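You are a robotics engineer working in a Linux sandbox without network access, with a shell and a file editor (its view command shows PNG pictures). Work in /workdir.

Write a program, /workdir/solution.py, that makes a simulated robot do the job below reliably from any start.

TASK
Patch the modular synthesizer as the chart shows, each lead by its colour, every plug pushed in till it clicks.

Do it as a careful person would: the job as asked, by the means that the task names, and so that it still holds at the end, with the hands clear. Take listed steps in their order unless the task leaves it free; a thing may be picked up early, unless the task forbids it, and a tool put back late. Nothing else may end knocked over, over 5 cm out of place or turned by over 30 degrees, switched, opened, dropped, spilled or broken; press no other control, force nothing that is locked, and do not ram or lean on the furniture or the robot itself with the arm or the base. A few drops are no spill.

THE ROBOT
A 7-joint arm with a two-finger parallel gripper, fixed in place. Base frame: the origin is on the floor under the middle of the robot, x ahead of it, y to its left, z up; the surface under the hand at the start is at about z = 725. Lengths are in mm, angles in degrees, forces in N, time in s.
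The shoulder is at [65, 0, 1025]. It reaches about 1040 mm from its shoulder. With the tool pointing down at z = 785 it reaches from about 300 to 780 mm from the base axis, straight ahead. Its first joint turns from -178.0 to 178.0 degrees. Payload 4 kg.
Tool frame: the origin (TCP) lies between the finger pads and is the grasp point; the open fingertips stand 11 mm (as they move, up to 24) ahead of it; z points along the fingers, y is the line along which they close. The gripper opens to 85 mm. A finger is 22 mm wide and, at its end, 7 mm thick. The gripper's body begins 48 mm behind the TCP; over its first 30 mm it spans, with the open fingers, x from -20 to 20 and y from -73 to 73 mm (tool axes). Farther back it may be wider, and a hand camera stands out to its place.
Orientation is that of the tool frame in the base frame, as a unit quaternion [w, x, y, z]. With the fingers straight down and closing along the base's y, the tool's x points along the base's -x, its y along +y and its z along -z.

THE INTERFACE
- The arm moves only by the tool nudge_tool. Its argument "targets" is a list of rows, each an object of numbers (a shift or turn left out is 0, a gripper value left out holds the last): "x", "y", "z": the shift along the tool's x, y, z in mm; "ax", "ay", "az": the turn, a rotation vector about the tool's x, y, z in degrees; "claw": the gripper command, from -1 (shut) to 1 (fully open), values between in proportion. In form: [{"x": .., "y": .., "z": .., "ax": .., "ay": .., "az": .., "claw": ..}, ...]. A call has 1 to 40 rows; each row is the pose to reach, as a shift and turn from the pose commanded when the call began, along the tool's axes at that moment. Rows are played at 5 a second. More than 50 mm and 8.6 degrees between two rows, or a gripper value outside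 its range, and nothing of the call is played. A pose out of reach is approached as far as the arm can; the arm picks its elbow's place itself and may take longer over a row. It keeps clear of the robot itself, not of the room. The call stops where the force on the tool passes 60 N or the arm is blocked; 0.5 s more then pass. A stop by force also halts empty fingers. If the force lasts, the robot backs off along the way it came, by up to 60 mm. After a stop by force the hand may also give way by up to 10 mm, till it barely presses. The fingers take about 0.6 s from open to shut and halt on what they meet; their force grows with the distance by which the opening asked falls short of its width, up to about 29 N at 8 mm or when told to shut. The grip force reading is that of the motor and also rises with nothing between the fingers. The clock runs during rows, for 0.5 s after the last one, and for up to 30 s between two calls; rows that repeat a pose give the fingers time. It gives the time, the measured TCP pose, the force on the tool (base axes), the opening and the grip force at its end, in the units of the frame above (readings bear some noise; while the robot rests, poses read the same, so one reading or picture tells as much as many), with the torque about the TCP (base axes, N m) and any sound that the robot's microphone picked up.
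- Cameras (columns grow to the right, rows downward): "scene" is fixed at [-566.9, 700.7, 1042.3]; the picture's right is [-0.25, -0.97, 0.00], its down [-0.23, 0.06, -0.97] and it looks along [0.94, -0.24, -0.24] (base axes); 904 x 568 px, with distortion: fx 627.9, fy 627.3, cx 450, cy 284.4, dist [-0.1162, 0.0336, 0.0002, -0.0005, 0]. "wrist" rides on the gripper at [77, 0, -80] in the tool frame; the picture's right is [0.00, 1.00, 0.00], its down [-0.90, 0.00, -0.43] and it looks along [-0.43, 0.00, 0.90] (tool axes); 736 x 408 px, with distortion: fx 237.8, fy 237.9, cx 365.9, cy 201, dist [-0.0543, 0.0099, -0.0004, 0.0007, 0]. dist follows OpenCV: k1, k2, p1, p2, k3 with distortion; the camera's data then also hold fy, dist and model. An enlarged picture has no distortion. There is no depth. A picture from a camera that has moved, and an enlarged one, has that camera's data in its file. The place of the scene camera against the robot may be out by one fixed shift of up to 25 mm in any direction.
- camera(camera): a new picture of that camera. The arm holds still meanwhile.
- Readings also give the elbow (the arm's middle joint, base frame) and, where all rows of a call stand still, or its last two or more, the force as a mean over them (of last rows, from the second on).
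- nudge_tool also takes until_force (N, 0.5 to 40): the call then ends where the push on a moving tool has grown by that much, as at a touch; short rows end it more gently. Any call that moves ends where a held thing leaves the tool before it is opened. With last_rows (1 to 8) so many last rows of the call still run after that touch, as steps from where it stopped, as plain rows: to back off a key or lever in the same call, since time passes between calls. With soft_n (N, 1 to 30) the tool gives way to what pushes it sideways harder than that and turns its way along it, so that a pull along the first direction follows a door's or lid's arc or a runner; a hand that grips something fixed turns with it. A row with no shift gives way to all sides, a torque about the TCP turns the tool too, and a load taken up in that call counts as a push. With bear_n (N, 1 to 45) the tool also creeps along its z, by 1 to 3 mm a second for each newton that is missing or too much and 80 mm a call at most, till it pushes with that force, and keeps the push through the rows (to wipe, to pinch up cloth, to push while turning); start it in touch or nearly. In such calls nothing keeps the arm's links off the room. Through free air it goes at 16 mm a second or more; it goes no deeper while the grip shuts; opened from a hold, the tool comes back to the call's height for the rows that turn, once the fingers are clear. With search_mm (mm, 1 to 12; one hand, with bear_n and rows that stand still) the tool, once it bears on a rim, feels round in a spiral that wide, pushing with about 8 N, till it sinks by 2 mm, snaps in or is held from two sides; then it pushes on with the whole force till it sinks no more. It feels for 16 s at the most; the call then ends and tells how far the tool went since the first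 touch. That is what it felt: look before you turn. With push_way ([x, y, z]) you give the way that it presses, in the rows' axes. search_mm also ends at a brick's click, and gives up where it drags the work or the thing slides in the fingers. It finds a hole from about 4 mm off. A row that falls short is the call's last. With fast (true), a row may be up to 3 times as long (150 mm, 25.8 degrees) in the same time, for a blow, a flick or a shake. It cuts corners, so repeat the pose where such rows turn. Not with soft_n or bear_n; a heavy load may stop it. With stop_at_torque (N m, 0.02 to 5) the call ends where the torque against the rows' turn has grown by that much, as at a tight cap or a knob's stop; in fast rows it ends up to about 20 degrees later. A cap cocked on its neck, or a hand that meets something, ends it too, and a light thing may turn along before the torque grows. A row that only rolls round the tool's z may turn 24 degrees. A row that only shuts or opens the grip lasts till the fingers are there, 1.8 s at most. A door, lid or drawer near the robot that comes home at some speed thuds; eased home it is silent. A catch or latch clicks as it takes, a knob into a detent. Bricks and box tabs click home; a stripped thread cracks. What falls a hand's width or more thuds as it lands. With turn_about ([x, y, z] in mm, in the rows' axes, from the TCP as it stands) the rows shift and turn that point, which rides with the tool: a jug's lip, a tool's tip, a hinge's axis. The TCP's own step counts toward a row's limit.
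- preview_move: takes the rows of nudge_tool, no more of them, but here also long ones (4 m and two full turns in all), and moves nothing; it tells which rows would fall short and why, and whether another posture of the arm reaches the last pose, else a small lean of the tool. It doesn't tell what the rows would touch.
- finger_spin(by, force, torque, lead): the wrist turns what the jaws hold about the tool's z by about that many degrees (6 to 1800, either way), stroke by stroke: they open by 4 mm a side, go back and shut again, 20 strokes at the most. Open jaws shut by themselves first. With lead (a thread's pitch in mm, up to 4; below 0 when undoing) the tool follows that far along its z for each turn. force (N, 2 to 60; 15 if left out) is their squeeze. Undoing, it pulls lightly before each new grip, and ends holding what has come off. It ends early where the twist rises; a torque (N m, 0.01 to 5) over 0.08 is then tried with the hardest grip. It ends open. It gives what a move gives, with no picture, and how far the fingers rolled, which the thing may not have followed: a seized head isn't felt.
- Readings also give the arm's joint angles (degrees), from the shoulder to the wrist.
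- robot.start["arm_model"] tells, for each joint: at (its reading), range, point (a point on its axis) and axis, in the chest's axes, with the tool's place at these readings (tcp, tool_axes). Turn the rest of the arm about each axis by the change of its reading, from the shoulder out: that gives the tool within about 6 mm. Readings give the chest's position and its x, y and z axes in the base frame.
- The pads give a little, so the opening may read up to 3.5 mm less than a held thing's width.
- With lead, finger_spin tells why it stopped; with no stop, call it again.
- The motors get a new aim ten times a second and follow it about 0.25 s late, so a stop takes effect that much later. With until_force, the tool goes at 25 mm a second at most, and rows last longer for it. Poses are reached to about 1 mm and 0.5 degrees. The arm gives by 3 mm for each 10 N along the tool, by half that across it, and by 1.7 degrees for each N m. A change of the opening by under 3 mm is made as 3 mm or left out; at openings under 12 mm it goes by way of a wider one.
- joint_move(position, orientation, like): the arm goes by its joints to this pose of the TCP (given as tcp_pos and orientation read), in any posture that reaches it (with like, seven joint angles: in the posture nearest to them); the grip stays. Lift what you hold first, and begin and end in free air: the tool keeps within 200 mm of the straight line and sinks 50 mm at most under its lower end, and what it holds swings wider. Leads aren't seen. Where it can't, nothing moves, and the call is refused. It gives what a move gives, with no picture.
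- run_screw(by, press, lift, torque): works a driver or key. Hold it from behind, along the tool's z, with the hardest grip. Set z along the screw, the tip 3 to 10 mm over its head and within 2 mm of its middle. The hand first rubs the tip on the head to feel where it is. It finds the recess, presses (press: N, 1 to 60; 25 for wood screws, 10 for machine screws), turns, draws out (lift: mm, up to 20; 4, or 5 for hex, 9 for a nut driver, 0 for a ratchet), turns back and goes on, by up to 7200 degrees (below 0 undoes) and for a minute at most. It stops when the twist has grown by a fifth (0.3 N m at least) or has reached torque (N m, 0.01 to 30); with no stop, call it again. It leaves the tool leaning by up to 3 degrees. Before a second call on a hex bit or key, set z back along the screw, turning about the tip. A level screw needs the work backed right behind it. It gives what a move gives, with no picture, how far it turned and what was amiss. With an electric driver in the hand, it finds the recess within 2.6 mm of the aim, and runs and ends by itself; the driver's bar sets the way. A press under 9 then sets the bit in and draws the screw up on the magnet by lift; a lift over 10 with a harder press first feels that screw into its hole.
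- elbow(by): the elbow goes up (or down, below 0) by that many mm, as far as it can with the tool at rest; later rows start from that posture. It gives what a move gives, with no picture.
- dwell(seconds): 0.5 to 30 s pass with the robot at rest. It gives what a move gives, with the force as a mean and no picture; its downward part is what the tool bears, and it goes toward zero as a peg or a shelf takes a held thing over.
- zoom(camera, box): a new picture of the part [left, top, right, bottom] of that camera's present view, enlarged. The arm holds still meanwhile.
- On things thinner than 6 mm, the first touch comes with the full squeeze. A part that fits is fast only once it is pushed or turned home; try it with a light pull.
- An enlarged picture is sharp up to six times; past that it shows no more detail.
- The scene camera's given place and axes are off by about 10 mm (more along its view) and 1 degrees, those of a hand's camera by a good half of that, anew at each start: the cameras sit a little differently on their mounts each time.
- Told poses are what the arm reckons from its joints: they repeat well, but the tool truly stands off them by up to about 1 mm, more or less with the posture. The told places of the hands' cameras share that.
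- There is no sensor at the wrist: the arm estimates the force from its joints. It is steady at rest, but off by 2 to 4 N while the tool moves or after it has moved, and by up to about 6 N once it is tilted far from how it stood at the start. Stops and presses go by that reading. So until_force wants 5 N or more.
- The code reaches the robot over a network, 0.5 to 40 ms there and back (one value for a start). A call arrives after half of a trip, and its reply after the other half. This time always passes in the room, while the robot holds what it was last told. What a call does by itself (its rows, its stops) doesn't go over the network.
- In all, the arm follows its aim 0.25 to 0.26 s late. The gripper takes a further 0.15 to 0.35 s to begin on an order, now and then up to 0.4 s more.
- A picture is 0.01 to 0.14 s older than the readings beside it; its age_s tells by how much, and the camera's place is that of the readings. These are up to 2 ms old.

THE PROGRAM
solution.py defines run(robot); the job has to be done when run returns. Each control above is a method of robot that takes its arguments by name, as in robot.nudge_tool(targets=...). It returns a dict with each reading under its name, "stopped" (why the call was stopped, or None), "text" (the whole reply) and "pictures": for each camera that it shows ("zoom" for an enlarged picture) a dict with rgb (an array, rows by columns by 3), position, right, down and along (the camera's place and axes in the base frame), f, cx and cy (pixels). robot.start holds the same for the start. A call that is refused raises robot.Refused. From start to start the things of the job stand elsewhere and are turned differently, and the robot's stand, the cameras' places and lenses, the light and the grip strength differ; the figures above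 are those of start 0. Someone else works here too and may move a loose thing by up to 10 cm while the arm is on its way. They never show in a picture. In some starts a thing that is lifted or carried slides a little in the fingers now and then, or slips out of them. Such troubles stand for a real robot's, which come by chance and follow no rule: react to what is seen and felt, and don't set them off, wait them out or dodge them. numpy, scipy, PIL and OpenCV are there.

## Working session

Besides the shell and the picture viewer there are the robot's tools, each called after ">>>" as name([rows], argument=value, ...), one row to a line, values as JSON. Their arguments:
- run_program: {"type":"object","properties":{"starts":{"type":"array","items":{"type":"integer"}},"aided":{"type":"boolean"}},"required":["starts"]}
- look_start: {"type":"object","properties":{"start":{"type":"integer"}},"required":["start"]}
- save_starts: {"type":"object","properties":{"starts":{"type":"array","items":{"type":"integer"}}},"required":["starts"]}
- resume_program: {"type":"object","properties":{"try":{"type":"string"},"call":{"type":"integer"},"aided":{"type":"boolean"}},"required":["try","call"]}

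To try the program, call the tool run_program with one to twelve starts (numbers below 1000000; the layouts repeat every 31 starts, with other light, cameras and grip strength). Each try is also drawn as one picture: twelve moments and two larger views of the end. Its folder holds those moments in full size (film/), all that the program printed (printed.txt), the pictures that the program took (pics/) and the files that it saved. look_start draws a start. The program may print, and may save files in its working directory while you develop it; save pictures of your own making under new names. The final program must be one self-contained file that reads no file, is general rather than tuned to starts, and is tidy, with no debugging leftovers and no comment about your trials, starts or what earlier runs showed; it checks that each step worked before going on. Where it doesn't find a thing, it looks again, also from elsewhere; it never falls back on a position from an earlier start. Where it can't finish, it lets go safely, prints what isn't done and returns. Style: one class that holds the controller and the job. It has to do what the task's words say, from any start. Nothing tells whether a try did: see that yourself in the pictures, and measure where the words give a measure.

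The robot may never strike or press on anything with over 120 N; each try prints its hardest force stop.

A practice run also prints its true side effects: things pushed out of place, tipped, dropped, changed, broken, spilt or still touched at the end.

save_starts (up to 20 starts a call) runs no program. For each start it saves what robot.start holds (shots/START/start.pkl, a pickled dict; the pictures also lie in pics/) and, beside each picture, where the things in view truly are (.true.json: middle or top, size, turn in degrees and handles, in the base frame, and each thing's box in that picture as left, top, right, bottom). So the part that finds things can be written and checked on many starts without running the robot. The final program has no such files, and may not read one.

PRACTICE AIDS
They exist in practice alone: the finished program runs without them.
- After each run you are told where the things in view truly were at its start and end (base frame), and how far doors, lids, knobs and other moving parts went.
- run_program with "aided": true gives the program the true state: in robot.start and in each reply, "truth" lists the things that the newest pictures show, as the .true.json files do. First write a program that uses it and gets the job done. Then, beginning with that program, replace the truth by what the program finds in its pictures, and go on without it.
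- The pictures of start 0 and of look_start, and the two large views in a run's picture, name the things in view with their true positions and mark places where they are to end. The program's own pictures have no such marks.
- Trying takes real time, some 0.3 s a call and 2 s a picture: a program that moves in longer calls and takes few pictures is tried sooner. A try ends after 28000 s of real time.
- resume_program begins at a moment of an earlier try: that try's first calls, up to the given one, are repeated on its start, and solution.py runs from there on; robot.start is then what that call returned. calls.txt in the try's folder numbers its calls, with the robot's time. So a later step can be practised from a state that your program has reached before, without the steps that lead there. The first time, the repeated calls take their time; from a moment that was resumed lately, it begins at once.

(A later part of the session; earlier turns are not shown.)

```bash
cd /workdir && sed -n 480,965p core.py
```

```text
        try:
            self.command('joint_move', position=[float(v) for v in p], like=[float(v) for v in q],
                         orientation=[float(v) for v in (w, x, y, z)])
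        except self.robot.Refused as refusal:
            self.note('jump refused', refusal)
            return False
        arrived = self.off((p, r)) < 15
        self.aim = (p, r) if arrived else self.pose()
        return arrived

    # ---- What stands in the hand's way

    def on_panel(self, local):
        return self.origin + np.asarray(local, float) @ panel_axes(self.yaw).T

    def on_table(self, local):
        return self.origin - UP * PANEL_OVER_TABLE + np.asarray(local, float) @ level_axes(self.yaw).T

    def table_place(self, points):
        return (points - self.origin + UP * PANEL_OVER_TABLE) @ level_axes(self.yaw)

    def normal(self):
        return panel_axes(self.yaw)[:, 2]

    def support(self, points):
        """Distance from the table and the synthesizer's case."""
        u, v, w = np.moveaxis(self.table_place(points), -1, 0)
        over = (points - self.origin) @ self.normal()
        case = box_distance(np.stack([np.abs(u) - 162, np.maximum(-59 - v, v - 100), over], -1))
        cheeks = box_distance(np.stack([np.abs(np.abs(u) - 155) - 7, np.maximum(-65 - v, v - 100), over - 4], -1))
        return np.minimum.reduce([w, case, cheeks])

    def chart_frame(self, chart):
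        """The middle of the chart's foot and its axes, for its shift along u and v, its turn and its slope."""
        return self.on_table([chart[0], chart[1], 0]), level_axes(self.yaw + chart[2]) @ turn([chart[3], 0, 0])

    def chart_distance(self, points):
        foot, axes = self.chart_frame(self.chart)
        across, along, ahead = np.moveaxis((points - foot) @ axes, -1, 0)
        return box_distance(np.stack([np.abs(across) - CHART_SIZE[0], along - CHART_SIZE[1], ahead - 3], -1))

    def wall_distance(self, points):
        """Distance from where the wall at the bench's right end may be."""
        u, v, _ = np.moveaxis(self.table_place(points), -1, 0)
        return 548 - u - 0.12 * np.abs(v)

    def clearance(self, points):
        """Distance from all that is hard: the supports, the knobs, the chart, and the ends of the bench."""
        u, v, w = np.moveaxis(self.table_place(points), -1, 0)
        across, along, over = np.moveaxis((points - self.origin) @ panel_axes(self.yaw), -1, 0)
        column = np.clip(np.round(across / 50 + 2.5), 0, 5) * 50 - 125
        knobs = box_distance(np.stack([np.hypot(across - column, along - KNOBS[0, 1]) - 10, over - 15], -1))
        return np.minimum.reduce([self.support(points), knobs, self.chart_distance(points), self.wall_distance(points),
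                                  np.maximum(u + 430, w - 70)])

    def room(self, p, r, opening):
        """For each pose, how clear of hard things the hand is; parts far from the fingertips want a margin."""
        points = hand_points(opening)
        margin = np.clip(0.05 * (norm(points - [0, 0, 24]) - 30), 0, 12)
        room = (self.clearance(p[:, None] + points @ np.swapaxes(r, 1, 2)) - margin).min(1)
        if self.plugged:
            plugs = self.on_panel([JACKS[j] + [0, 0, h] for j in self.plugged for h in (10, 20, 28)])
            room = np.minimum(room, self.gaps(p, r, opening, plugs).min(1) - 7)
        return room

    @staticmethod
    def gaps(p, r, opening, points):
        """Distances of points from the hand: [pose, point]."""
        local = ((points - p[:, None]) @ r).astype(np.float32)
        gaps = np.full(local.shape[:2], np.inf, np.float32)
        for low, high in hand_boxes(opening).astype(np.float32):
            gaps = np.minimum(gaps, box_distance(np.maximum(low - local, local - high)))
        return gaps

    def brushing(self, p, r, opening):
        """For each pose, a cost for pushing into the cables that rise from the plugs on the panel."""
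        if not self.plugged:
            return np.zeros(len(p))
        heights = np.array([42., 56, 70, 85, 100])
        points = self.on_panel([JACKS[j] + [0, 0, h] for j in self.plugged for h in heights])
        weights = np.tile((42 / heights) ** 2, len(self.plugged))
        return np.clip(8 - self.gaps(p, r, opening, points), 0, 25) @ weights

    def over_cables(self, p, r, opening):
        """For each pose, how far the hand reaches down into the space where the plugged cables arch."""
        if not self.plugged:
            return np.zeros(len(p))
        u, v, w = np.moveaxis(self.table_place(p[:, None] + hand_points(opening) @ np.swapaxes(r, 1, 2)), -1, 0)
        depth = np.minimum.reduce([210 - np.abs(u), v + 150, 150 - v, 170 - w])
        return np.maximum(depth, 0).max(1)

    # ---- Ways through the air

    def route(self, start, near, goal, posture, opening):
        """Poses that lead up from start, across and down to goal, turning as the joints would; None if none do."""
        (p0, r0), (p1, r1) = start, goal
        count = int(np.clip(max(np.abs(posture - near).max() / 22, norm(p1 - p0) / 70), 1, 8)) + 1
        t = np.linspace(0, 1, count + 1)
        r = self.tool_axes(near + t[:, None] * (posture - near))
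        r = r @ turn((1 - t[:, None]) * rotvec(r[0].T @ r0) + t[:, None] * rotvec(r[-1].T @ r1))
        least = min(self.room(np.array([p0, p1]), np.array([r0, r1]), opening).min() - 1, 20)
        low, high = sorted((p0[2], p1[2]))
        levels = [low] + list(np.arange(low + 60, high - 20, 60)) + [high + rise for rise in (0, 50, 100, 160, 230)]
        inward = np.sin(np.pi * t)[:, None] * unit((self.shoulder - (p0 + p1) / 2) * [1, 1, 0])
        best, lowest = None, np.inf
        for detour, level in ((detour, level) for detour in (0, 90, -90) for level in levels):
            if detour and best:
                break
            p = p0 + t[:, None] * (p1 - p0) + detour * inward
            p[:, 2] = np.maximum(p[:, 2], level)
            all_p, all_r = np.vstack([p, (p0 + p[0]) / 2, (p1 + p[-1]) / 2]), np.concatenate([r, [r0, r1]])
            if np.isinf(self.postures(p[1:], r[1:])[1].min(1)).any() or self.room(all_p, all_r, opening).min() < least:
                continue
            cost = self.over_cables(p, r, opening).mean() * norm(p1 - p0) / 100 + 0.05 * level
            if self.tether is not None:
                cost += 3 * max(norm(p - self.tether).max() - self.slack, 0)
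            if cost < lowest:
                best, lowest = list(zip(p, r)) + [goal], cost
        return best and [pose for pose, before in zip(best, [start] + best)
                         if norm(pose[0] - before[0]) + norm(rotvec(before[1].T @ pose[1])) > 1e-3] or None

    def go_to_best(self, p, r, cost, tries=10):
        """Goes to the cheapest of these poses that the arm can get to."""
        self.withdraw()
        for unwound in (False, True):
            self.raise_elbow()
            q, travel = self.posture(p, r, self.joints())
            total = cost + travel + np.where(self.room(p, r, self.opening) > 15, 0, np.inf)
            for _ in range(tries):
                k = total.argmin()
                if np.isinf(total[k]):
                    break
                if self.off((p[k], r[k])) < 6:
                    return True
                path = self.route(self.aim, self.joints(), (p[k], r[k]), q[k], self.opening)
                if path and self.travel(path):
                    self.note('went', q[k], self.joints(), self.reading['t'])
                    return True
                total = total + 40 * (norm(q - q[k]) < 45)
                total[k] = np.inf
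            if unwound or not self.unwind():
                break
        return False

    def ways_out(self):
        """Lists of paths up to over the cables: backward, to each of four sides, and backward after a roll either way."""
        p, r = self.aim
        top = max(self.on_table([0, 0, CLEAR_HEIGHT])[2], p[2] + 10)
        x, y, inward = unit(np.array([r[:, 0], r[:, 1], self.shoulder - p]) * [1, 1, 0])
        backward = 0.2 * UP - r[:, 2], UP - r[:, 2], UP, UP + inward, UP + 3 * inward

        def path(way, roll=0.):
            way, rolled = unit(way + UP * max(0.2 - way[2], 0)), r @ about_z(np.radians(roll))
            bend = p + way * min(220, (top - p[2]) / way[2])
            return [(p, rolled)] * bool(roll) + [(bend, rolled)] + [(np.r_[bend[:2], top], rolled)] * int(top > bend[2] + 1)

        return ([[path(way) for way in backward]] + [[path(side + 0.55 * UP)] for side in (y, -y, -x, x)]
                + [[path(way, roll) for way in backward] for roll in (80, -80)])

    def withdraw(self):
        """Opens the fingers and draws the hand up from among the cables; if one of them holds it, by another way."""
        if not self.among_cables:
            return
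        if abs(self.reading['opening'] - OPEN) > 3:
            self.fingers(OPEN)
        self.shift(30 * unit(0.3 * UP - self.aim[1][:, 2]))
        for paths in self.ways_out():
            for path in paths:
                self.trail, self.snags = [], 0
                p, r = (np.array(part) for part in zip(self.aim, *self.rows(self.aim, path)))
                room = self.room(p, r, OPEN)
                if room.min() > min(room[0] - 1, 5) and self.travel(path):
                    self.among_cables = False
                    return
                snagged = self.snags
                self.retrace()
                if snagged:
                    break
        self.note('NO WAY OUT')
        self.among_cables, self.shaken, self.snags = False, True, 0
        p, r = self.aim
        self.move((p + UP * max(CLEAR_HEIGHT - self.table_place(p)[2], 0), r), step=10, until_force=25)

    def unwind(self):
        """Brings the empty hand high up and the arm into an easy posture."""
        self.note('UNWIND', self.joints())
        self.shift(UP * np.clip(330 - self.table_place(self.aim[0])[2], 0, 250))
        heading = unit((self.origin - self.shoulder) * [1, 1, 0])
        for side in (1, -1):
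            p = self.shoulder * [1, 1, 0] + 430 * heading + UP * (self.on_table([0, 0, 400])[2])
            r = frame(-UP, side * np.cross(UP, heading))
            q, cost = self.postures(p[None], r[None])
            if self.jump(p, r, q[0, (cost[0] + np.abs(q[0, :, 4])).argmin()]):
                return True
        return False

    # ---- The cameras

    def make_view(self, picture, on_hand=True):
        view = {k: picture[k] for k in ('rgb', 'f', 'fy', 'cx', 'cy', 'dist') if k in picture}
        u, _, vt = np.linalg.svd(np.column_stack([picture['right'], picture['down'], picture['along']]))
        view.update(told=(np.array(picture['position'], float), u @ vt), pose=self.pose(), opening=self.opening)
        return self.corrected(view, self.mount_error * on_hand)

    @staticmethod
    def corrected(view, error):
        eye, axes = view['told']
        return dict(view, eye=eye + axes @ error[:3], axes=axes @ turn(error[3:]))

    def camera_at(self, p, r):
        told = p + r @ self.told_mount[0], r @ self.told_mount[1]
        return self.corrected(dict(self.lens, told=told), self.mount_error)

    def picture(self):
        return self.make_view(self.ask('camera', camera='wrist')['pictures']['wrist'])

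    def close_up(self, point, half_width):
        camera = self.camera_at(*self.pose())
        depth = max((point - camera['eye']) @ camera['axes'][:, 2], 30)
        half = self.size / 2 * np.clip(camera['f'] * half_width / depth / (self.size[0] / 2), 1 / 6, 0.9)
        middle = np.clip(project(camera, point), half, self.size - half)
        box = [int(round(v)) for v in np.r_[middle - half, middle + half]]
        return self.make_view(self.ask('zoom', camera='wrist', box=box)['pictures']['zoom'])

    def look_at(self, target, distance, liking=None, tilts=(0, 18, 34), above=14.):
        """Brings the hand camera to where it sees target, clear of the fingers.

        liking gives a cost for the directions from the target to the camera and for the tool's axes.
        """
        tilt, around, roll = np.radians([(t, a, s) for t in tilts for a in range(0, 360, 45 if t else 360)
                                         for s in range(0, 360, 30)]).T
        towards = np.column_stack([np.sin(tilt) * np.cos(around), np.sin(tilt) * np.sin(around), np.cos(tilt)])
        towards = towards @ level_axes(self.yaw).T
        sight = frame(-towards, np.column_stack([np.cos(roll), np.sin(roll), 0 * roll]) @ level_axes(self.yaw).T)
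        r = sight @ turn([-np.radians(above), 0, 0]) @ self.told_mount[1].T
        p = target + distance * towards - r @ self.told_mount[0]
        blocked = self.clearance(target + towards[:, None] * np.linspace(25, 200, 8)[:, None]).min(1) < 5
        cost = (0.2 * np.degrees(tilt) + 100 * blocked + 0.5 * self.over_cables(p, r, self.opening)
                + (liking(towards, r) if liking else 0))
        return self.go_to_best(p, r, cost)

    # ---- Finding the synthesizer

    def search_panel(self, view, heights):
        """The score, middle and heading with which the pattern of jacks and knobs best fits a picture."""
        grey = view['rgb'].astype(np.float32).mean(2)
        ground = cv2.morphologyEx(grey, cv2.MORPH_CLOSE, disc(17))
        dark = np.minimum(cv2.GaussianBlur((ground - grey) / (ground + 10), (0, 0), 1.3), 0.35)
        dull = (1 - cv2.GaussianBlur(grey, (0, 0), 1.3) / (ground + 1)
                + np.clip(0.5 - ground / np.percentile(grey, 98), 0, 1)).astype(np.float32)
        marks = np.vstack([list(JACKS.values()), KNOBS])
        blank = np.array([(50 * (c - 2), v, 0) for c in range(5) for v in (-40, 0, 40, 68)]
                         + [(-125, -40, 0)] * 3 + [(u, v, 0) for u in (-143, 143) for v in (0, 40)], float)
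        points = np.vstack([marks, blank])
        kinds = [(round(z, 1), i < len(marks)) for i, z in enumerate((points @ panel_axes(0).T)[:, 2])]
        cell, rim = 3., 60
        xs, ys = np.arange(-300, 1000, cell), np.arange(-950, 950, cell)
        best = (-1,)
        for height in heights:
            planes = {}
            for z, marked in set(kinds):
                grid = sheet(UP * (height + z), np.eye(3)[0], np.eye(3)[1], xs, ys)
                planes[z, marked] = (sample(dark, view, grid) / len(marks) if marked
                                     else -sample(dull, view, grid, 0.1) / len(blank))
            for yaw in np.radians(np.arange(-90, 91, 2.)):
                shifts = np.round((points @ panel_axes(yaw).T)[:, :2] / cell).astype(int)
                score = np.zeros((len(ys) - 2 * rim, len(xs) - 2 * rim), np.float32)
                for (i, j), kind in zip(shifts, kinds):
                    score += planes[kind][rim + j:len(ys) - rim + j, rim + i:len(xs) - rim + i]
                j, i = np.unravel_index(score.argmax(), score.shape)
                if score[j, i] > best[0]:
                    best = score[j, i], np.array([xs[i + rim], ys[j + rim], height]), yaw
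        return best

    def find_rings(self, view, reach, jacks=JACKS, least=0.6):
        """Where the printed rings round the jacks lie in the picture: {jack: (column, row)}."""
        cell = 0.25
        ticks = np.arange(-8, 8.01, cell)
        radius = np.hypot(*np.meshgrid(ticks, ticks))
        pattern = cv2.GaussianBlur(((radius < 4.3) | (radius > 6.5)).astype(np.float32), (0, 0), 1.2)
        mask = ((radius > 4.7) & (radius < 7.9)).astype(np.float32)
        grey = np.log(view['rgb'].astype(np.float32).mean(2) + 12)
        ticks = np.arange(-8 - reach, 8.01 + reach, cell)
        u, v, _ = panel_axes(self.yaw).T
        found = {}
        for jack in jacks:
            middle = self.on_panel(JACKS[jack])
            patch = sample(grey, view, sheet(middle, u, v, ticks, ticks), -1)
            if np.mean(patch < 0) > 0.3:
                continue
            match = np.nan_to_num(cv2.matchTemplate(patch, pattern, cv2.TM_CCOEFF_NORMED, mask=mask), posinf=0)
            j, i = np.unravel_index(match.argmax(), match.shape)
            if match[j, i] < least or not (0 < i < len(match) - 1 and 0 < j < len(match) - 1):
                continue
            du, dv = np.array([summit(match[j], i), summit(match[:, i], j)]) * cell - reach
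            found[jack] = du * u + dv * v
        typical = np.median(list(found.values()), 0) if found else 0
        return {jack: project(view, self.on_panel(JACKS[jack]) + offset)
                for jack, offset in found.items() if norm(offset - typical) < 9}

    def fit_panel(self, sightings):
        """Fits the panel's place and the hand camera's mount to the rings seen from several poses."""
        def residuals(x):
            out = [(x[2:3] - TABLE_HEIGHT - PANEL_OVER_TABLE) / 2, x[4:7] / [6, 6, 12], x[7:10] / 0.012]
            for k, (view, rings) in enumerate(sightings):
                slack = x[10 + 6 * k:16 + 6 * k]
                points = x[:3] + np.array([JACKS[j] for j in rings]) @ panel_axes(x[3]).T
                seen = project(self.corrected(view, x[4:10] + slack), points)
                out += [(seen - np.array(list(rings.values()))).ravel() / 0.3, slack[:3] / 0.5, slack[3:] / 0.002]
            return np.concatenate(out)

        x = np.r_[self.origin, self.yaw, self.mount_error, np.zeros(6 * len(sightings))]
        scale = np.r_[1, 1, 1, 0.005, [1, 1, 1, 0.005, 0.005, 0.005] * (len(sightings) + 1)]
        x = least_squares(residuals, x, x_scale=scale).x
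        fit = least_squares(residuals, x, x_scale=scale, loss='soft_l1', f_scale=2)
        self.origin, self.yaw, self.mount_error = fit.x[:3], fit.x[3], fit.x[4:10]
        self.note('panel', len(sightings[-1][1]), np.median(np.abs(fit.fun)), self.origin, np.degrees(self.yaw), self.mount_error[:3], self.joints())
        return np.median(np.abs(fit.fun))

    def calibrate(self):
        """Measures the panel's place and the hand camera's mount: from several sides, with the hand turned both ways."""
        sightings, hands, error = [], [], np.inf
        axes = level_axes(self.yaw)
        first = np.sign(self.aim[1][:, 0] @ axes[:, 0])
        for count, (u, v, side, distance) in enumerate(SIGHTINGS, 1):
            self.look_at(self.origin, distance, lambda t, r: between(t, axes @ [u * first, v, 1])
                         + 0.7 * between(r[..., 0], axes @ [side * first, 0.1, 0]))
            view = self.close_up(self.origin, 170)
            rings = self.find_rings(view, 19)
            if len(rings) >= 5:
                sightings.append((view, rings))
                hands.append(self.aim[1][:, 0])
                error = self.fit_panel(sightings)
            enough = count >= 5 and len(sightings) >= 4 and between(hands[0], hands).max() > 100 and error < 1
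            if enough or (count >= 3 and not sightings):
                break
        if len(sightings) < 4 or error >= 1:
            return False
        self.learn_face([self.corrected(view, self.mount_error) for view, _ in sightings])
        return True

    def find_synthesizer(self):
        """Seeks the panel in the scene camera's picture or, failing that, from high above; then measures it."""
        height = TABLE_HEIGHT + PANEL_OVER_TABLE
        view = self.make_view(self.ask('camera', camera='scene')['pictures']['scene'], False)
        for distance in (300, 420, 360):
            _, self.origin, self.yaw = self.search_panel(view, height + np.arange(-30, 31, 10.))
            self.origin[2], self.mount_error = height, np.zeros(6)
            self.look_at(self.origin, distance)
            _, self.origin, self.yaw = self.search_panel(self.picture(), height + np.arange(-10, 21, 10.))
            if self.calibrate():
                return True
            self.unwind()
            view = self.picture()
        return False

    def relief(self, view):
        """The fine light and dark of a picture at the panel's scale; 0 on the fingers and on coloured things."""
        scale, rgb = view['f'] / norm(self.origin - view['eye']), self.balanced(view['rgb'])
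        grey = np.log(rgb.mean(2) + 0.05)
        detail = cv2.GaussianBlur(grey, (0, 0), 0.7 * scale) - cv2.GaussianBlur(grey, (0, 0), 4 * scale)
        plain = np.uint8(np.ptp(rgb, axis=2) < 0.3 * rgb.max(2) + 0.04) * self.hand_mask(view)
        return np.clip(detail, -0.25, 0.25) * cv2.erode(plain, disc(int(3 * scale) | 1))

    def flat_panel(self, image, view, swing=0., margin=0):
        """An image as it lies on the panel, turned by swing, and round it: a pixel to the mm."""
        u, v, _ = panel_axes(self.yaw + swing).T
        return sample(image, view, sheet(self.origin, u, v, np.arange(-164. - margin, 165 + margin),
                                         np.arange(-62. - margin, 99 + margin)))

    def view_panel(self):
        across = level_axes(self.yaw)[:, 0]
        self.look_at(self.origin, 330, lambda t, r: between(t, self.normal()) + 30 * np.abs(r[..., 0] @ across), above=20.)
        return self.close_up(self.on_panel([0, 15, 0]), 290)

    def learn_face(self, views):
        """Keeps how the panel's face looks, so that it can be found again when plugs hide its jacks."""
        flats = np.array([self.flat_panel(self.relief(view), view) for view in views + [self.view_panel()]])
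        self.face = (flats.sum(0) / np.maximum((flats != 0).sum(0), 1)).astype(np.float32)

    def match_face(self, view):
        """Moves the panel's place to where a picture shows its face; gives how well it fits there."""
        image = self.relief(view)
        for margin, reach, step in ((110, 30, 1.5), (16, 3, 0.5), (110, 0.5, 0.5), (4, 0.6, 0.2)):
            fits = []
            for swing in np.radians(np.arange(-reach, reach + 0.1, step)):
                match = cv2.matchTemplate(self.flat_panel(image, view, swing, margin), self.face, cv2.TM_CCORR)
                fits.append((match[1:-1, 1:-1].max() / np.sum(self.face ** 2), swing, match))
            best, swing, match = max(fits, key=lambda fit: fit[0])
            j, i = np.add(np.unravel_index(match[1:-1, 1:-1].argmax(), np.subtract(match.shape, 2)), 1)
            self.yaw += swing
            seen = self.on_panel([summit(match[j], i) - margin, summit(match[:, i], j) - margin, 0]) - view['eye']
            self.origin = view['eye'] + seen * (self.origin - view['eye'])[2] / seen[2]
        return best

    def follow_panel(self):
        """Looks whether the synthesizer has shifted, and if so places it anew."""
        origin, yaw, foot = self.origin, self.yaw, self.chart_frame(self.chart)[0]
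        view = self.view_panel()
        match = self.match_face(view)
        self.note('FOLLOW', match, (self.origin - origin) @ level_axes(yaw), np.degrees(self.yaw - yaw))
        self.show('follow', view)
        if match < 0.15 or norm(self.origin - origin) + 130 * abs(self.yaw - yaw) < 1.5:
            self.origin, self.yaw = origin, yaw
        self.chart = np.r_[self.table_place(foot)[:2], self.chart[2] + yaw - self.yaw, self.chart[3]]
        self.shaken = False

    # ---- Reading the chart

    def chart_spots(self, view):
        """Where the chart's drawn jacks lie in the picture, or None."""
        foot, axes = self.chart_frame(self.chart)
        grid = sheet(foot, axes[:, 0], axes[:, 1], np.arange(-340., 340), np.arange(10., 260))
        flat = cv2.GaussianBlur(np.log(sample(view['rgb'], view, grid).astype(np.float32) + 10), (0, 0), 0.6)
        edges = ((cv2.Sobel(flat, -1, 1, 0) + 1j * cv2.Sobel(flat, -1, 0, 1)) ** 2).sum(2)
        edges = cv2.GaussianBlur(np.dstack([edges.real, edges.imag]).astype(np.float32), (0, 0), 0.8)
        edges /= norm(edges)[..., None] + 0.1
        x, y = np.meshgrid(np.arange(-10, 11), np.arange(-10, 11))
        ring = np.exp(-((np.hypot(x, y) - 7.2) / 1.8) ** 2 + 2j * np.arctan2(y, x))
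        round_ = cv2.filter2D(edges[..., 0], -1, ring.real) + cv2.filter2D(edges[..., 1], -1, ring.imag)
        j, i = np.nonzero((round_ == cv2.dilate(round_, disc(21))) & (round_ > 0.25 * np.abs(ring).sum()))
        order = np.argsort(-round_[j, i])[:30]
        found, places = (i + 1j * j)[order], grid[j, i][order]
        spots = CHART_SPOTS[:, 0] + 1j * CHART_SPOTS[:, 1]
        guesses = [a + (b - a) / 110 * (spots - spot) for a in found for b in found for spot in spots
                   if abs((b - a) / 110 - 1) < 0.3]
        if not guesses:
            return None
        misses = np.abs(np.array(guesses)[..., None] - found)
        misses = misses[np.minimum(misses.min(2), 14).sum(1).argmin()]
        seen, matched = project(view, places[misses.argmin(1)]), misses.min(1) < 14

        def drawn(chart):
            foot, axes = self.chart_frame(chart)
            return project(view, foot + CHART_SPOTS @ axes.T)

        chart = least_squares(lambda chart: (drawn(chart) - seen)[matched].ravel(), self.chart,
                              x_scale=[1, 1, 0.005, 0.005], loss='soft_l1').x
        spots = drawn(chart)
        apart = norm(spots[:, None] - project(view, places)).min(1) / norm(spots[0] - spots[1])
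        self.note('chart', chart[:2], np.degrees(chart[2:]), np.sort(apart)[-4:])
        if apart.max() > 0.12:
            return None
        self.chart = chart
        return spots

    def chart_leads(self, view):
        """{colour: its two jacks} as the chart shows in this picture, or None if it can't be made out."""
        if self.chart_spots(view) is None:
            return None
        foot, axes = self.chart_frame(self.chart)
        circle = np.array([(np.cos(a), np.sin(a), 0) for a in np.arange(12) * np.pi / 6])
        leads = {}
        for jack, spot in zip(JACKS, CHART_SPOTS):
            middle, inner, paper = (sample(view['rgb'], view, foot + (spot + radius * circle) @ axes.T) + 1.
                                    for radius in (1, 3, 13))
            rgb = np.median(np.vstack([middle, inner]), 0) / np.median(paper, 0)
            hue, saturation, _ = cv2.cvtColor(np.float32([[rgb]]), cv2.COLOR_RGB2HSV)[0, 0]
            if saturation > 0.3:
                colour = min(HUES, key=lambda c: abs((hue - HUES[c][0] + 180) % 360 - 180))
                leads.setdefault(colour, []).append(jack)
            elif middle.mean() > 0.97 * np.median(paper, 0).mean():
                leads.setdefault('white', []).append(jack)
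        self.note('chart leads', leads)
        return leads if leads and all(len(jacks) == 2 for jacks in leads.values()) else None

    def read_chart(self):
        """Reads the chart from several places, till two readings agree."""
        readings = []
        for u, v, distance in ((0, -.7, 370), (-.3, -.6, 400), (.3, -.6, 400), (0, -.4, 340), (0, -1, 300), (0, -.3, 430)):
            foot, axes = self.chart_frame(self.chart)
            middle = foot + axes @ CHART_SPOTS.mean(0)
            towards = level_axes(self.yaw) @ [u, v, 1]
            self.look_at(middle, distance, lambda t, r: between(t, towards), tilts=(18, 34, 45), above=17)
            view = self.close_up(middle, 330)
            self.show('chart', view)
            leads = self.chart_leads(view)
            if leads and leads in readings:
                self.patch = leads
                return True
            readings.append(leads)
        self.patch = max(filter(None, readings), key=len, default={})
        return bool(self.patch)

    # ---- Plugs in pictures
```

```bash
cd /workdir && sed -n 965,1360p core.py
```

```text
    @staticmethod
    def balanced(rgb):
        """The picture without its colour cast."""
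        some = rgb[::6, ::6].reshape(-1, 3) + 1.
        some = some[(some.mean(1) > 50) & (some.max(1) < 252)]
        chroma, white = some / some.mean(1, keepdims=True), np.array([1.05, 1, 0.95])
        for tolerance in (0.25, 0.12, 0.06):
            grey = np.abs(chroma / white - 1).max(1, initial=0) < tolerance
            if grey.sum() > 50:
                white = np.median(chroma[grey], 0)
        return cv2.GaussianBlur((rgb / white / 255).astype(np.float32), (0, 0), 0.6)

    def tint(self, view, colour):
        """How much each pixel looks like a lead of this colour, from 0 to 1."""
        if 'hsv' not in view:
            rgb = self.balanced(view['rgb'])
            view['hsv'], view['light'] = cv2.cvtColor(rgb, cv2.COLOR_RGB2HSV), np.log(rgb.mean(2) + 0.05)
        if colour not in view:
            hue, saturation, value = np.moveaxis(view['hsv'], 2, 0)
            if colour == 'white':
                distance = max(self.table_place(view['eye'])[2], 100)
                shrink = min(1, distance / view['f'] / 0.8)
                small = cv2.resize(view['light'], None, fx=shrink, fy=shrink, interpolation=cv2.INTER_AREA)
                size = int(34 * view['f'] * shrink / distance) | 1
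                ground = cv2.medianBlur(np.uint8(np.clip(small * 75 + 230, 0, 255)), size) / 75 - 230 / 75
                ground = np.maximum(ground, cv2.morphologyEx(small, cv2.MORPH_OPEN, disc(size // 2 | 1)))
                rise = view['light'] - cv2.resize(ground, view['light'].shape[::-1])
                like = np.clip((rise - 0.04) / 0.1, 0, 1) * np.clip((0.24 - saturation) / 0.08, 0, 1)
            else:
                middle, width = HUES[colour]
                apart = np.abs((hue - middle + 180) % 360 - 180)
                chroma = saturation * value
                like = (np.clip((saturation - 0.17) / 0.2, 0, 1) * np.clip((1.15 - apart / width) / 0.3, 0, 1)
                        * np.clip((chroma - 0.025) / 0.03, 0, 1))
                like = np.minimum(like, np.clip(2 * chroma / (cv2.dilate(chroma * like, disc(7)) + 1e-3) - 0.5, 0, 1))
            view[colour] = like.astype(np.float32)
        return view[colour]

    @staticmethod
    def outline(middles, ways, eye):
        """Points on the edges of plugs seen from eye, their outward normals, and the part that each lies on."""
        ray = unit(middles - eye)
        side = unit(np.cross(ways, ray))
        ahead, across = np.cross(ray, side), np.cross(ways, side)
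        cos, sin = np.sum(ways * ray, 1)[:, None], np.sum(ways * ahead, 1)[:, None]
        t, r, part = np.array([(t, s * r, part) for t, r, part in FLANKS for s in (1, -1)]).T
        points = [t[:, None] * ways[:, None] + r[:, None] * side[:, None]]
        normals, parts = [np.sign(r)[:, None] * side[:, None]], [part]
        for rims, angles, part in CURVES:
            a, b = np.cos(np.radians(angles)), np.sin(np.radians(angles))
            flat = np.maximum(np.hypot(b, a * cos), 1e-6)
            outermost = np.argmax((a * sin)[..., None] * rims[:, 0] + flat[..., None] * rims[:, 1], -1)
            t, r = np.moveaxis(rims[outermost], -1, 0)
            points.append(t[..., None] * ways[:, None] + (r * b / flat)[..., None] * side[:, None]
                          + (r * a * np.sum(across * ahead, 1)[:, None] / flat)[..., None] * across[:, None])
            normals.append(a[:, None] * ahead[:, None] + b[:, None] * side[:, None])
            parts.append(np.full(len(angles), part))
        for t, r, angles in STEPS:
            a, b = np.cos(np.radians(angles))[:, None], np.sin(np.radians(angles))[:, None]
            points.append(t * ways[:, None] + r * (b * side[:, None] + a * across[:, None]))
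            normals.append(unit(a * ahead[:, None] + b * (cos * side)[:, None]))
            parts.append(np.full(len(angles), INNER))
        return middles[:, None] + np.concatenate(points, 1), np.concatenate(normals, 1), np.concatenate(parts)

    def edge_match(self, view, middles, ways, gap):
        """For each point of the plugs' outlines, how clear an edge runs along there, up to 1."""
        if ('edges', gap) not in view:
            width = max(0.8, 0.6 * gap * view['f'] / norm(middles.mean(0) - view['eye']))
            rgb = cv2.GaussianBlur(view['rgb'].astype(np.float32), (0, 0), width)
            slope = (cv2.Sobel(rgb, -1, 1, 0) + 1j * cv2.Sobel(rgb, -1, 0, 1)) * 0.3 * width
            field = (slope ** 2).mean(2) / (rgb.mean(2) + 25) ** 2
            field /= np.abs(field) + 0.12 ** 2
            view['edges', gap] = np.dstack([field.real, field.imag]).astype(np.float32)
        points, normals, parts = self.outline(middles, ways, view['eye'])
        out = (project(view, points + 0.5 * normals) - project(view, points)) @ [1, 1j] + 1e-9
        return ((sample(view['edges', gap], view, points) @ [1, 1j]) * np.abs(out) ** 2 / out ** 2).real, parts

    def colour_match(self, view, colour, middles, ways, gap):
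        """How well the colour fills the plugs' outlines and ends at them."""
        if (colour, gap) not in view:
            scale = view['f'] / norm(middles.mean(0) - view['eye'])
            view[colour, gap] = cv2.GaussianBlur(self.tint(view, colour), (0, 0), max(0.5, 0.7 * gap * scale))
        points, normals, parts = self.outline(middles, ways, view['eye'])
        body = np.isin(parts, (SIDE, FRONT, REAR))
        points, normals = points[:, body], normals[:, body]
        step = sample(view[colour, gap], view, points - gap * normals) - sample(view[colour, gap], view, points + gap * normals)
        inner = middles[:, None] + np.array([7, 2, -3, -8, -16, -21])[:, None] * ways[:, None]
        return 0.8 * step.mean(1) / 0.85 + 0.2 * sample(view[colour, gap], view, inner).mean(1)

    def plug_match(self, view, colour, middles, ways, gap):
        """How well plugs at these places show in a picture; gap is the width over which edges are judged."""
        edges, parts = self.edge_match(view, middles, ways, gap)
        shape = edges @ PART_WEIGHTS[parts.astype(int)] / PART_WEIGHTS[parts.astype(int)].sum()
        if colour is None:
            return shape
        share = 0.3 if colour == 'white' else 0.55
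        return (1 - share) * shape + share * self.colour_match(view, colour, middles, ways, gap)

    def trace_plug(self, view, middle, way, shifts, tilts, reaches=(1.2, 0.8, 0.5, 0.5)):
        """Draws a plug's outline onto the nearest edges; the rows of shifts and tilts are the doubts in its place.

        Gives the middle, the way, and the share of the outline that then lies on edges.
        """
        if 'smooth' not in view:
            view['smooth'] = cv2.GaussianBlur(view['rgb'].astype(np.float32), (0, 0), 1.)
        moves = np.zeros((len(shifts) + len(tilts), 2, 3))
        moves[:len(shifts), 0], moves[len(shifts):, 1] = shifts, tilts
        x = np.zeros(len(moves))
        pixel = norm(middle - view['eye']) / view['f']
        for reach in reaches:
            places = np.tensordot(x + np.vstack([0 * x, 0.02 * np.eye(len(x))]), moves, 1) + [middle, way]
            points, normals, parts = self.outline(places[:, 0], unit(places[:, 1]), view['eye'])
            ticks = np.arange(-reach - 1.5 * pixel, reach + 1.6 * pixel, pixel / 2)
            along = np.cross(normals[0], unit(middle - view['eye']))
            grid = (points[0][:, None, None] + ticks[:, None, None] * normals[0][:, None, None]
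                    + np.array([-0.3, 0, 0.3])[:, None] * along[:, None, None])
            profile = sample(view['smooth'], view, grid).mean(2)
            slope = norm(profile[:, 2:] - profile[:, :-2]) / (profile.mean((1, 2))[:, None] + 25)
            peak = (slope[:, 1:-1] >= slope[:, 2:]) & (slope[:, 1:-1] >= slope[:, :-2])
            k = np.argmax(peak * np.sqrt(slope[:, 1:-1]) * np.exp(-0.5 * (ticks[2:-2] / reach) ** 2), 1)
            a, b, c = (slope[np.arange(len(k)), k + i] for i in range(3))
            offset = ticks[k + 2] + pixel / 4 * np.clip((a - c) / (a - 2 * b + c - 1e-9), -1, 1)
            clear = peak.any(1) * b ** 2 / (b ** 2 + 0.035 ** 2)
            pixels = project(view, points)
            out = (project(view, points[0] + 0.1 * normals[0]) - pixels[0]) * 10
            jacobian = np.sum((pixels[1:] - pixels[0]) * out, -1).T / 0.02 / np.sum(out * out, -1)[:, None]
            doubt = np.where(parts == INNER, 0.5, 0.05 + 0.4 * pixel + 0.12 * (reach - 0.5))
            step = 0 * x
            for _ in range(5):
                weight = clear / (doubt ** 2 + (offset - jacobian @ step) ** 2) / 2
                step = np.linalg.solve((jacobian.T * weight) @ jacobian + np.eye(len(x)), jacobian.T @ (weight * offset) - x)
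            x += step
        on_edge = clear * np.exp(-0.5 * ((offset - jacobian @ step) / (1.5 * doubt)) ** 2)
        middle, way = np.tensordot(x, moves, 1) + [middle, way]
        return middle, unit(way), np.average(on_edge, weights=PART_WEIGHTS[parts.astype(int)])

    def unrest(self, middles, ways):
        """A cost for plugs that would be sunk into their support, and a slight one for those that float."""
        ends = self.support(middles[:, None] + np.array([-11, 10])[:, None] * ways[:, None]) - 6
        return 0.03 * np.maximum(-ends - 0.5, 0).sum(1) + 0.02 * np.tanh(np.abs(ends) / 4).sum(1)

    def fit_plug(self, views, colour, middle, way, shifts, tilts):
        """Moves a loose plug to where it fits the pictures; the rows of shifts and tilts span the search."""
        random = np.random.default_rng(0)
        mean, spread = np.zeros(5), np.eye(5)

        def place(x):
            return middle + x[..., :3] @ shifts, unit(way + x[..., 3:] @ tilts)

        for gap in (2., 1.2, 0.7):
            spread = spread + np.eye(5) * (0.12 * gap) ** 2
            for _ in range(3):
                x = np.vstack([mean, random.multivariate_normal(mean, spread, 220)])
                score = np.mean([self.plug_match(v, colour, *place(x), gap) for v in views], 0)
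                order = np.argsort(self.unrest(*place(x)) - score)[:22]
                weights = np.linspace(1, 0.1, len(order))
                moved = x[order] - mean
                spread = 0.25 * spread + 0.75 * (moved.T * weights) @ moved / weights.sum()
                mean = weights @ x[order] / weights.sum()
        return place(mean)

    def search_plug(self, views, colour, middles):
        """The loose plug that best fits the pictures, sought in every direction from these places."""
        k = np.arange(260) + 0.5
        z, around = np.r_[1 - k / 130, np.zeros(40)], np.r_[k * 2.39996, np.arange(40) * np.pi / 20]
        ways = np.column_stack([np.sqrt(1 - z * z) * np.cos(around), np.sqrt(1 - z * z) * np.sin(around), z])
        places = (middles[:, None, None] + np.array([-5, 0, 5])[:, None, None] * ways).reshape(-1, 3)
        ways = np.tile(ways, (3 * len(middles), 1))
        score = np.mean([self.plug_match(v, colour, places, ways, 2.) for v in views], 0) - self.unrest(places, ways)
        fits = []
        for _ in range(2):
            k = score.argmax()
            score[ways @ ways[k] > 0.5] = -np.inf
            fits.append(self.refit_plug(views, colour, places[k], ways[k], 2.))
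        return max(fits, key=lambda fit: fit[2].mean() - self.unrest(fit[0][None], fit[1][None])[0])

    def refit_plug(self, views, colour, middle, way, spread):
        """Middle and way of a loose plug near the given ones, and how well it shows in each picture."""
        sight = frame(middle - views[0]['eye'], views[0]['axes'][:, 0]).T
        tilts = frame(way, np.roll(way, 1) + 0.3)[:, :2].T
        middle, way = self.fit_plug(views, colour, middle, way, spread * sight * [[1], [1], [2]], 0.08 * spread * tilts)
        tilts = frame(way, np.roll(way, 1) + 0.3)[:, :2].T
        depth, tilt = (0.8, 0.03) if len(views) > 1 else (3, 0.06)
        fits = [self.trace_plug(v, middle, way, sight * [[1], [1], [depth]], tilt * tilts) for v in views]
        match = [np.sqrt(share * max(self.plug_match(v, colour, m[None], w[None], 0.7)[0], 0))
                 for v, (m, w, share) in zip(views, fits)]
        return fits[0][0], fits[0][1], np.array(match)

    def hand_mask(self, view):
        """1 where the picture isn't covered by the fingers."""
        p, r = view['pose']
        mask = np.ones(view['rgb'].shape[:2], np.uint8)
        for low, high in hand_boxes(view['opening'])[:7] + [[-2], [2]]:
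            corners = np.stack(np.meshgrid(*zip(low, high)), -1).reshape(-1, 3)
            pixels = np.clip(project(view, p + corners @ r.T), -5000, 5000).astype(np.int32)
            cv2.fillConvexPoly(mask, cv2.convexHull(pixels), 0)
        return mask

    def thick_places(self, view, colour):
        """Where the colour is as thick as a plug: (likeness, place if resting, place by its size), likeliest first."""
        thick = cv2.distanceTransform(np.uint8(self.tint(view, colour) > 0.5) * self.hand_mask(view), cv2.DIST_L2, 5)
        thick = cv2.GaussianBlur(thick, (0, 0), 0.4 + view['f'] / 600)
        scale = view['f'] / max(self.table_place(view['eye'])[2], 80)
        j, i = np.nonzero((thick == cv2.dilate(thick, disc(int(8 * scale) | 1))) & (thick > 1.5))
        if not len(i):
            return []
        order = np.argsort(-thick[j, i])[:400]
        sight, size = rays(view, np.column_stack([i, j])[order]), thick[j, i][order] / view['f']
        depth = np.full(len(sight), 40.)
        for _ in range(25):
            points = view['eye'] + depth[:, None] * sight
            depth += (np.minimum(self.support(points), self.chart_distance(points) + 4) - 6) / norm(sight)
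        u, v, w = self.table_place(points).T
        likely = (size * depth > 3.3) & (size * depth < 12) & (np.abs(u) < 440) & (np.abs(v) < 330)
        likely &= self.chart_distance(points) > 3
        for jack in (jack for jack, c in self.plugged.items() if c == colour):
            likely &= norm(np.cross(self.on_panel(JACKS[jack] + 12 * UP) - view['eye'], unit(sight))) > 12
        tilt, around = (a.ravel() for a in np.meshgrid([0, -0.7, 0.7], np.arange(24) * np.pi / 12))
        ways = np.tile(np.column_stack([np.cos(tilt) * np.cos(around), np.cos(tilt) * np.sin(around), np.sin(tilt)]), (3, 1))
        slides = np.repeat([-5, 0, 5], len(tilt))[:, None] * ways
        doubt = 0.1 * (v < -230) + 0.1 * ((np.abs(np.abs(u) - 158) < 12) & (np.abs(v - 18) < 88) & (w > 12))
        places = []
        for k in np.nonzero(likely)[0][:80]:
            match = self.plug_match(view, colour, points[k] + slides, ways, 2.)
            places.append((match.max() - doubt[k], points[k] + slides[match.argmax()],
                           view['eye'] + sight[k] * min(depth[k], 6 / size[k])))
        places.sort(key=lambda place: -place[0])
        return [a for k, a in enumerate(places) if a[0] > 0.28 and all(norm(a[1] - b[1]) > 18 for b in places[:k])]

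    def laid_flat(self, view, colour, middle, way):
        """The plug as it would lie flat on the table along the same lines of sight, and how well that fits."""
        ends = np.array([middle + 15 * way, middle - 15 * way]) - view['eye']
        ends = view['eye'] + ends * (self.on_table([0, 0, 6]) - view['eye'])[2] / ends[:, 2:]
        middle, way = ends.mean(0), unit(ends[0] - ends[1])
        side = np.cross(UP, way)
        middle, way, share = self.trace_plug(view, middle, way, [1.5 * way, side, 0.5 * UP], [0.04 * side])
        return middle, way, np.sqrt(share * max(self.plug_match(view, colour, middle[None], way[None], 0.7)[0], 0))

    def examine(self, colour, point, reach=22.):
        """Looks closely at a place; gives the loose plug of this colour that shows there, or None."""
        view = self.close_up(point, 53 + reach)
        sight = unit(point - view['eye'])
        places = [place for place in self.thick_places(view, colour) if norm(np.cross(place[1] - view['eye'], sight)) < reach]
        for _, resting, by_size in places[:2] or [(0, point, point - 12 * sight)]:
            middle, way, (match,) = self.search_plug([view], colour, np.array([resting, by_size]))
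            lying = self.laid_flat(view, colour, middle, way)
            flat = lying[2] > max(match - 0.03, 0.68) and self.support(lying[0]) > 4
            if flat:
                middle, way, match = lying
            self.show('examine_' + colour, view, [(match, middle, way)])
            if match > (0.5 if places else 0.58) and not self.in_a_jack(middle, way):
                return dict(colour=colour, middle=middle, way=way, match=match, flat=flat, views=[view])
        return None

    def in_a_jack(self, middle, way):
        """Whether a plug seen at this place is one of those that stand in the panel."""
        return way @ self.normal() < -0.7 and any(norm(self.on_panel(JACKS[jack] + 15 * UP) - middle) < 14
                                                  for jack in self.plugged)

    def survey(self):
        """Takes a wide picture and notes where loose plugs seem to be."""
        self.overview = self.picture()
        for colour in self.patch:
            new = [place[:2] for place in self.thick_places(self.overview, colour)]
            old = [(0.9 * like, place) for like, place in self.loose.get(colour, [])
                   if all(norm(place - other) > 25 for _, other in new)]
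            self.loose[colour] = sorted(new + old, key=lambda hint: -hint[0])[:4]

    def plugs_in_sight(self, colour):
        self.survey()
        places = self.thick_places(self.overview, colour)[:6]
        self.show('survey_' + colour, self.overview, marks=[place[1] for place in places])
        found = []
        for _, resting, _ in places:
            if len(found) + list(self.plugged.values()).count(colour) < 2:
                plug = self.examine(colour, resting)
                if plug and all(norm(plug['middle'] - other['middle']) > 11 for other in found):
                    found.append(plug)
        self.note('in sight', colour, [p[0] for p in places], [(p['match'], p['flat'], self.table_place(p['middle']), p['way'] @ level_axes(self.yaw)) for p in found])
        return found

    def cross_sights(self, plug, view):
        """Fits a plug to its last picture and to this one, whatever its distance in the former."""
        first = plug['views'][0]
        along = plug['middle'] + np.arange(-24, 61, 3.)[:, None] * unit(first['eye'] - plug['middle'])
        thick = cv2.distanceTransform(np.uint8(self.tint(view, plug['colour']) > 0.5), cv2.DIST_L2, 5)
        likely = sample(thick, view, along) * (self.support(along) > 2)
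        return self.search_plug([view, first], plug['colour'], np.array([plug['middle'], along[likely.argmax()]]))

    def confirm(self, plug):
        """Looks at a plug from a second side, and places it by both pictures."""
        ray = unit(plug['views'][0]['eye'] - plug['middle'])
        if not self.look_at(plug['middle'], 250, lambda t, r: 3 * np.maximum(28 - between(t, ray), 0)
                            + 30 * np.abs(t @ plug['way'])):
            return False
        view = self.close_up(plug['middle'], 80)
        middle, way, match = self.cross_sights(plug, view)
        self.note('confirm', match, self.table_place(middle), way @ level_axes(self.yaw))
        self.show('confirm_' + plug['colour'], view, [(match[0], middle, way)])
        if match.min() < 0.45 or self.in_a_jack(middle, way):
            return False
        plug.update(middle=middle, way=way, match=match.min(), views=[view, plug['views'][0]])
        return True

    def look_again(self, plug):
        """Places a plug anew by a picture from where the hand is; tells whether it still shows."""
        colour, view = plug['colour'], self.close_up(plug['middle'], 60)
        views = [view] + plug['views'][:2]
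        middle, way, match = self.refit_plug(views, colour, plug['middle'], plug['way'], 1.)
        if match.min() < 0.58:
            middle, way, match = max((middle, way, match), self.cross_sights(plug, view), key=lambda fit: fit[2].min())
        lying = self.laid_flat(view, colour, middle, way)
        if norm(lying[0] - middle) < 2 and between(lying[1], way) < 5:
            middle, way = lying[:2]
        self.note('hover', match, lying[2], self.table_place(middle), way @ level_axes(self.yaw), self.joints())
        self.show('hover_' + colour, view, [(match[0], middle, way)])
        moved = self.examine(colour, plug['middle'], 40.) if match.min() < 0.5 else None
        if moved and moved['match'] > match[0]:
            self.note('moved', moved['match'], self.table_place(moved['middle']), moved['way'] @ level_axes(self.yaw))
            plug.update(moved)
            return True
        plug.update(middle=middle, way=way, views=views)
        return match[0] > 0.45

    def has_moved(self, plug):
        """Places a plug between the open fingers anew; tells whether it is farther off than their shutting makes good."""
        colour, view = plug['colour'], self.close_up(plug['middle'], 55)
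        kept = self.refit_plug([view], colour, plug['middle'], plug['way'], 0.3)
        middle, way, match = self.refit_plug([view], colour, plug['middle'], plug['way'], 3.) if kept[2][0] < 0.6 else kept
        self.note('straddling', kept[2], match, (middle - plug['middle']) @ self.aim[1], between(way, plug['way']))
        self.show('straddle_' + colour, view, [(match[0], middle, way)])
        if match[0] < max(kept[2][0] + 0.08, 0.55):
            return False
        p, y = self.aim[0], self.aim[1][:, 1]
        if abs((middle - p) @ y) < 9 and abs(way @ y) < 0.6:
            middle, way = middle - y * ((middle - p) @ y), unit(way - y * (way @ y))
        moved = norm(middle - plug['middle']) > 3.5 or between(way, plug['way']) > 12
        plug.update(middle=middle, way=way, views=[view])
        return moved

    def trace_cable(self, views, colour, start, way, length):
        """Points along a cable from start on, 8 mm apart, and how clearly two of the pictures show each of them."""
        ridges = []
        for view in views:
            tint, scale = self.tint(view, colour), view['f'] / norm(start - view['eye'])
            ridge = cv2.GaussianBlur(tint, (0, 0), 1.3 * scale) - 0.5 * cv2.GaussianBlur(tint, (0, 0), 5 * scale)
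            ridges.append(np.where(self.hand_mask(view), ridge, 0.2).astype(np.float32))
        bend, around = np.radians([(0, 0)] + [(b, a) for b in (9, 20, 32) for a in range(0, 360, 30)]).T
        bends = np.column_stack([np.sin(bend) * np.cos(around), np.sin(bend) * np.sin(around), np.cos(bend)])
        paths = start + np.mgrid[-2:3:2, -2:3:2, -2:3:2].reshape(3, -1).T[:, None]
        ways, score = np.tile(way, (len(paths), 1)), np.zeros(len(paths))
        for _ in range(int(length / 8)):
            onward = bends @ np.swapaxes(frame(ways, np.roll(ways, 1, -1) + 0.3), 1, 2)
            steps = paths[:, -1, None, None] + np.array([4, 8])[:, None] * onward[:, :, None]
            seen = np.array([sample(ridge, view, steps, 0.2).mean(2)
                             * np.minimum(norm(np.cross(onward, unit(steps[:, :, 0] - view['eye']))) / 0.6, 1)
                             for ridge, view in zip(ridges, views)])
            total = (score[:, None] + seen.sum(0) + 2 * seen.min(0) - 2 * bend ** 2
                     - 0.3 * np.maximum(1 - self.support(steps[:, :, 1]), 0)).ravel()
            order = np.argsort(-total)[:3000]
            ends = steps[:, :, 1].reshape(-1, 3)[order]
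            best = np.sort(np.unique(np.round(ends / 2), axis=0, return_index=True)[1])[:250]
            paths = np.concatenate([paths[order[best] // len(bends)], ends[best, None]], 1)
            ways, score = onward.reshape(-1, 3)[order[best]], total[order[best]]
        return paths[0], np.sort([sample(ridge, view, paths[0]) for ridge, view in zip(ridges, views)], 0)[-2]

    def find_plugs(self, colour):
        """Yields lists of the loose plugs of a colour, as seen from one place after another."""
        hints = [place for like, place in self.loose.get(colour, [])[:2] if like > 0.4]
        if len(hints) == 2 and norm(hints[0] - hints[1]) < 150:
            hints = [np.mean(hints, 0)]
        stations = [self.on_table([u, v, 20]) for u, v in ((0, -110), (-230, 0), (230, 0), (-190, -160), (190, -160),
                                                           (0, 30), (-250, 130), (250, 130))]
        last = hints[0] if hints else self.origin
        for place in hints + sorted(stations, key=lambda station: norm(station - last)):
            if self.look_at(place, 310):
                yield self.plugs_in_sight(colour)

    def clutter(self, view, points, colours):
        """Whether a picture shows a lead of one of these colours at each point."""
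        on_table = self.support(points) > self.table_place(points)[..., 2] - 1
        return np.any([(sample(self.tint(view, c), view, points) > 0.9) & (on_table | (c != 'white')) for c in colours], 0)

    def covered(self, plug):
        """How far other leads lie over a plug or where the fingertips would come down beside it, from 0 to 1."""
        way, side = plug['way'], unit(np.cross(plug['way'], UP + 1e-3))
        others = [c for c in self.patch if c != plug['colour']]
        beside = sheet(plug['middle'] - 3 * UP, way, side, np.arange(-13., 3), np.r_[-17:-9, 10:18])
        over = sheet(plug['middle'] + 4 * UP, way, side, np.arange(-20., 13), np.arange(-3., 4))
        return min(1, 4 * sum(self.clutter(plug['views'][0], grid, colours).mean()
                              for grid, colours in ((beside, self.patch), (over, others))))

    # ---- Choosing how to hold a plug

    @staticmethod
```

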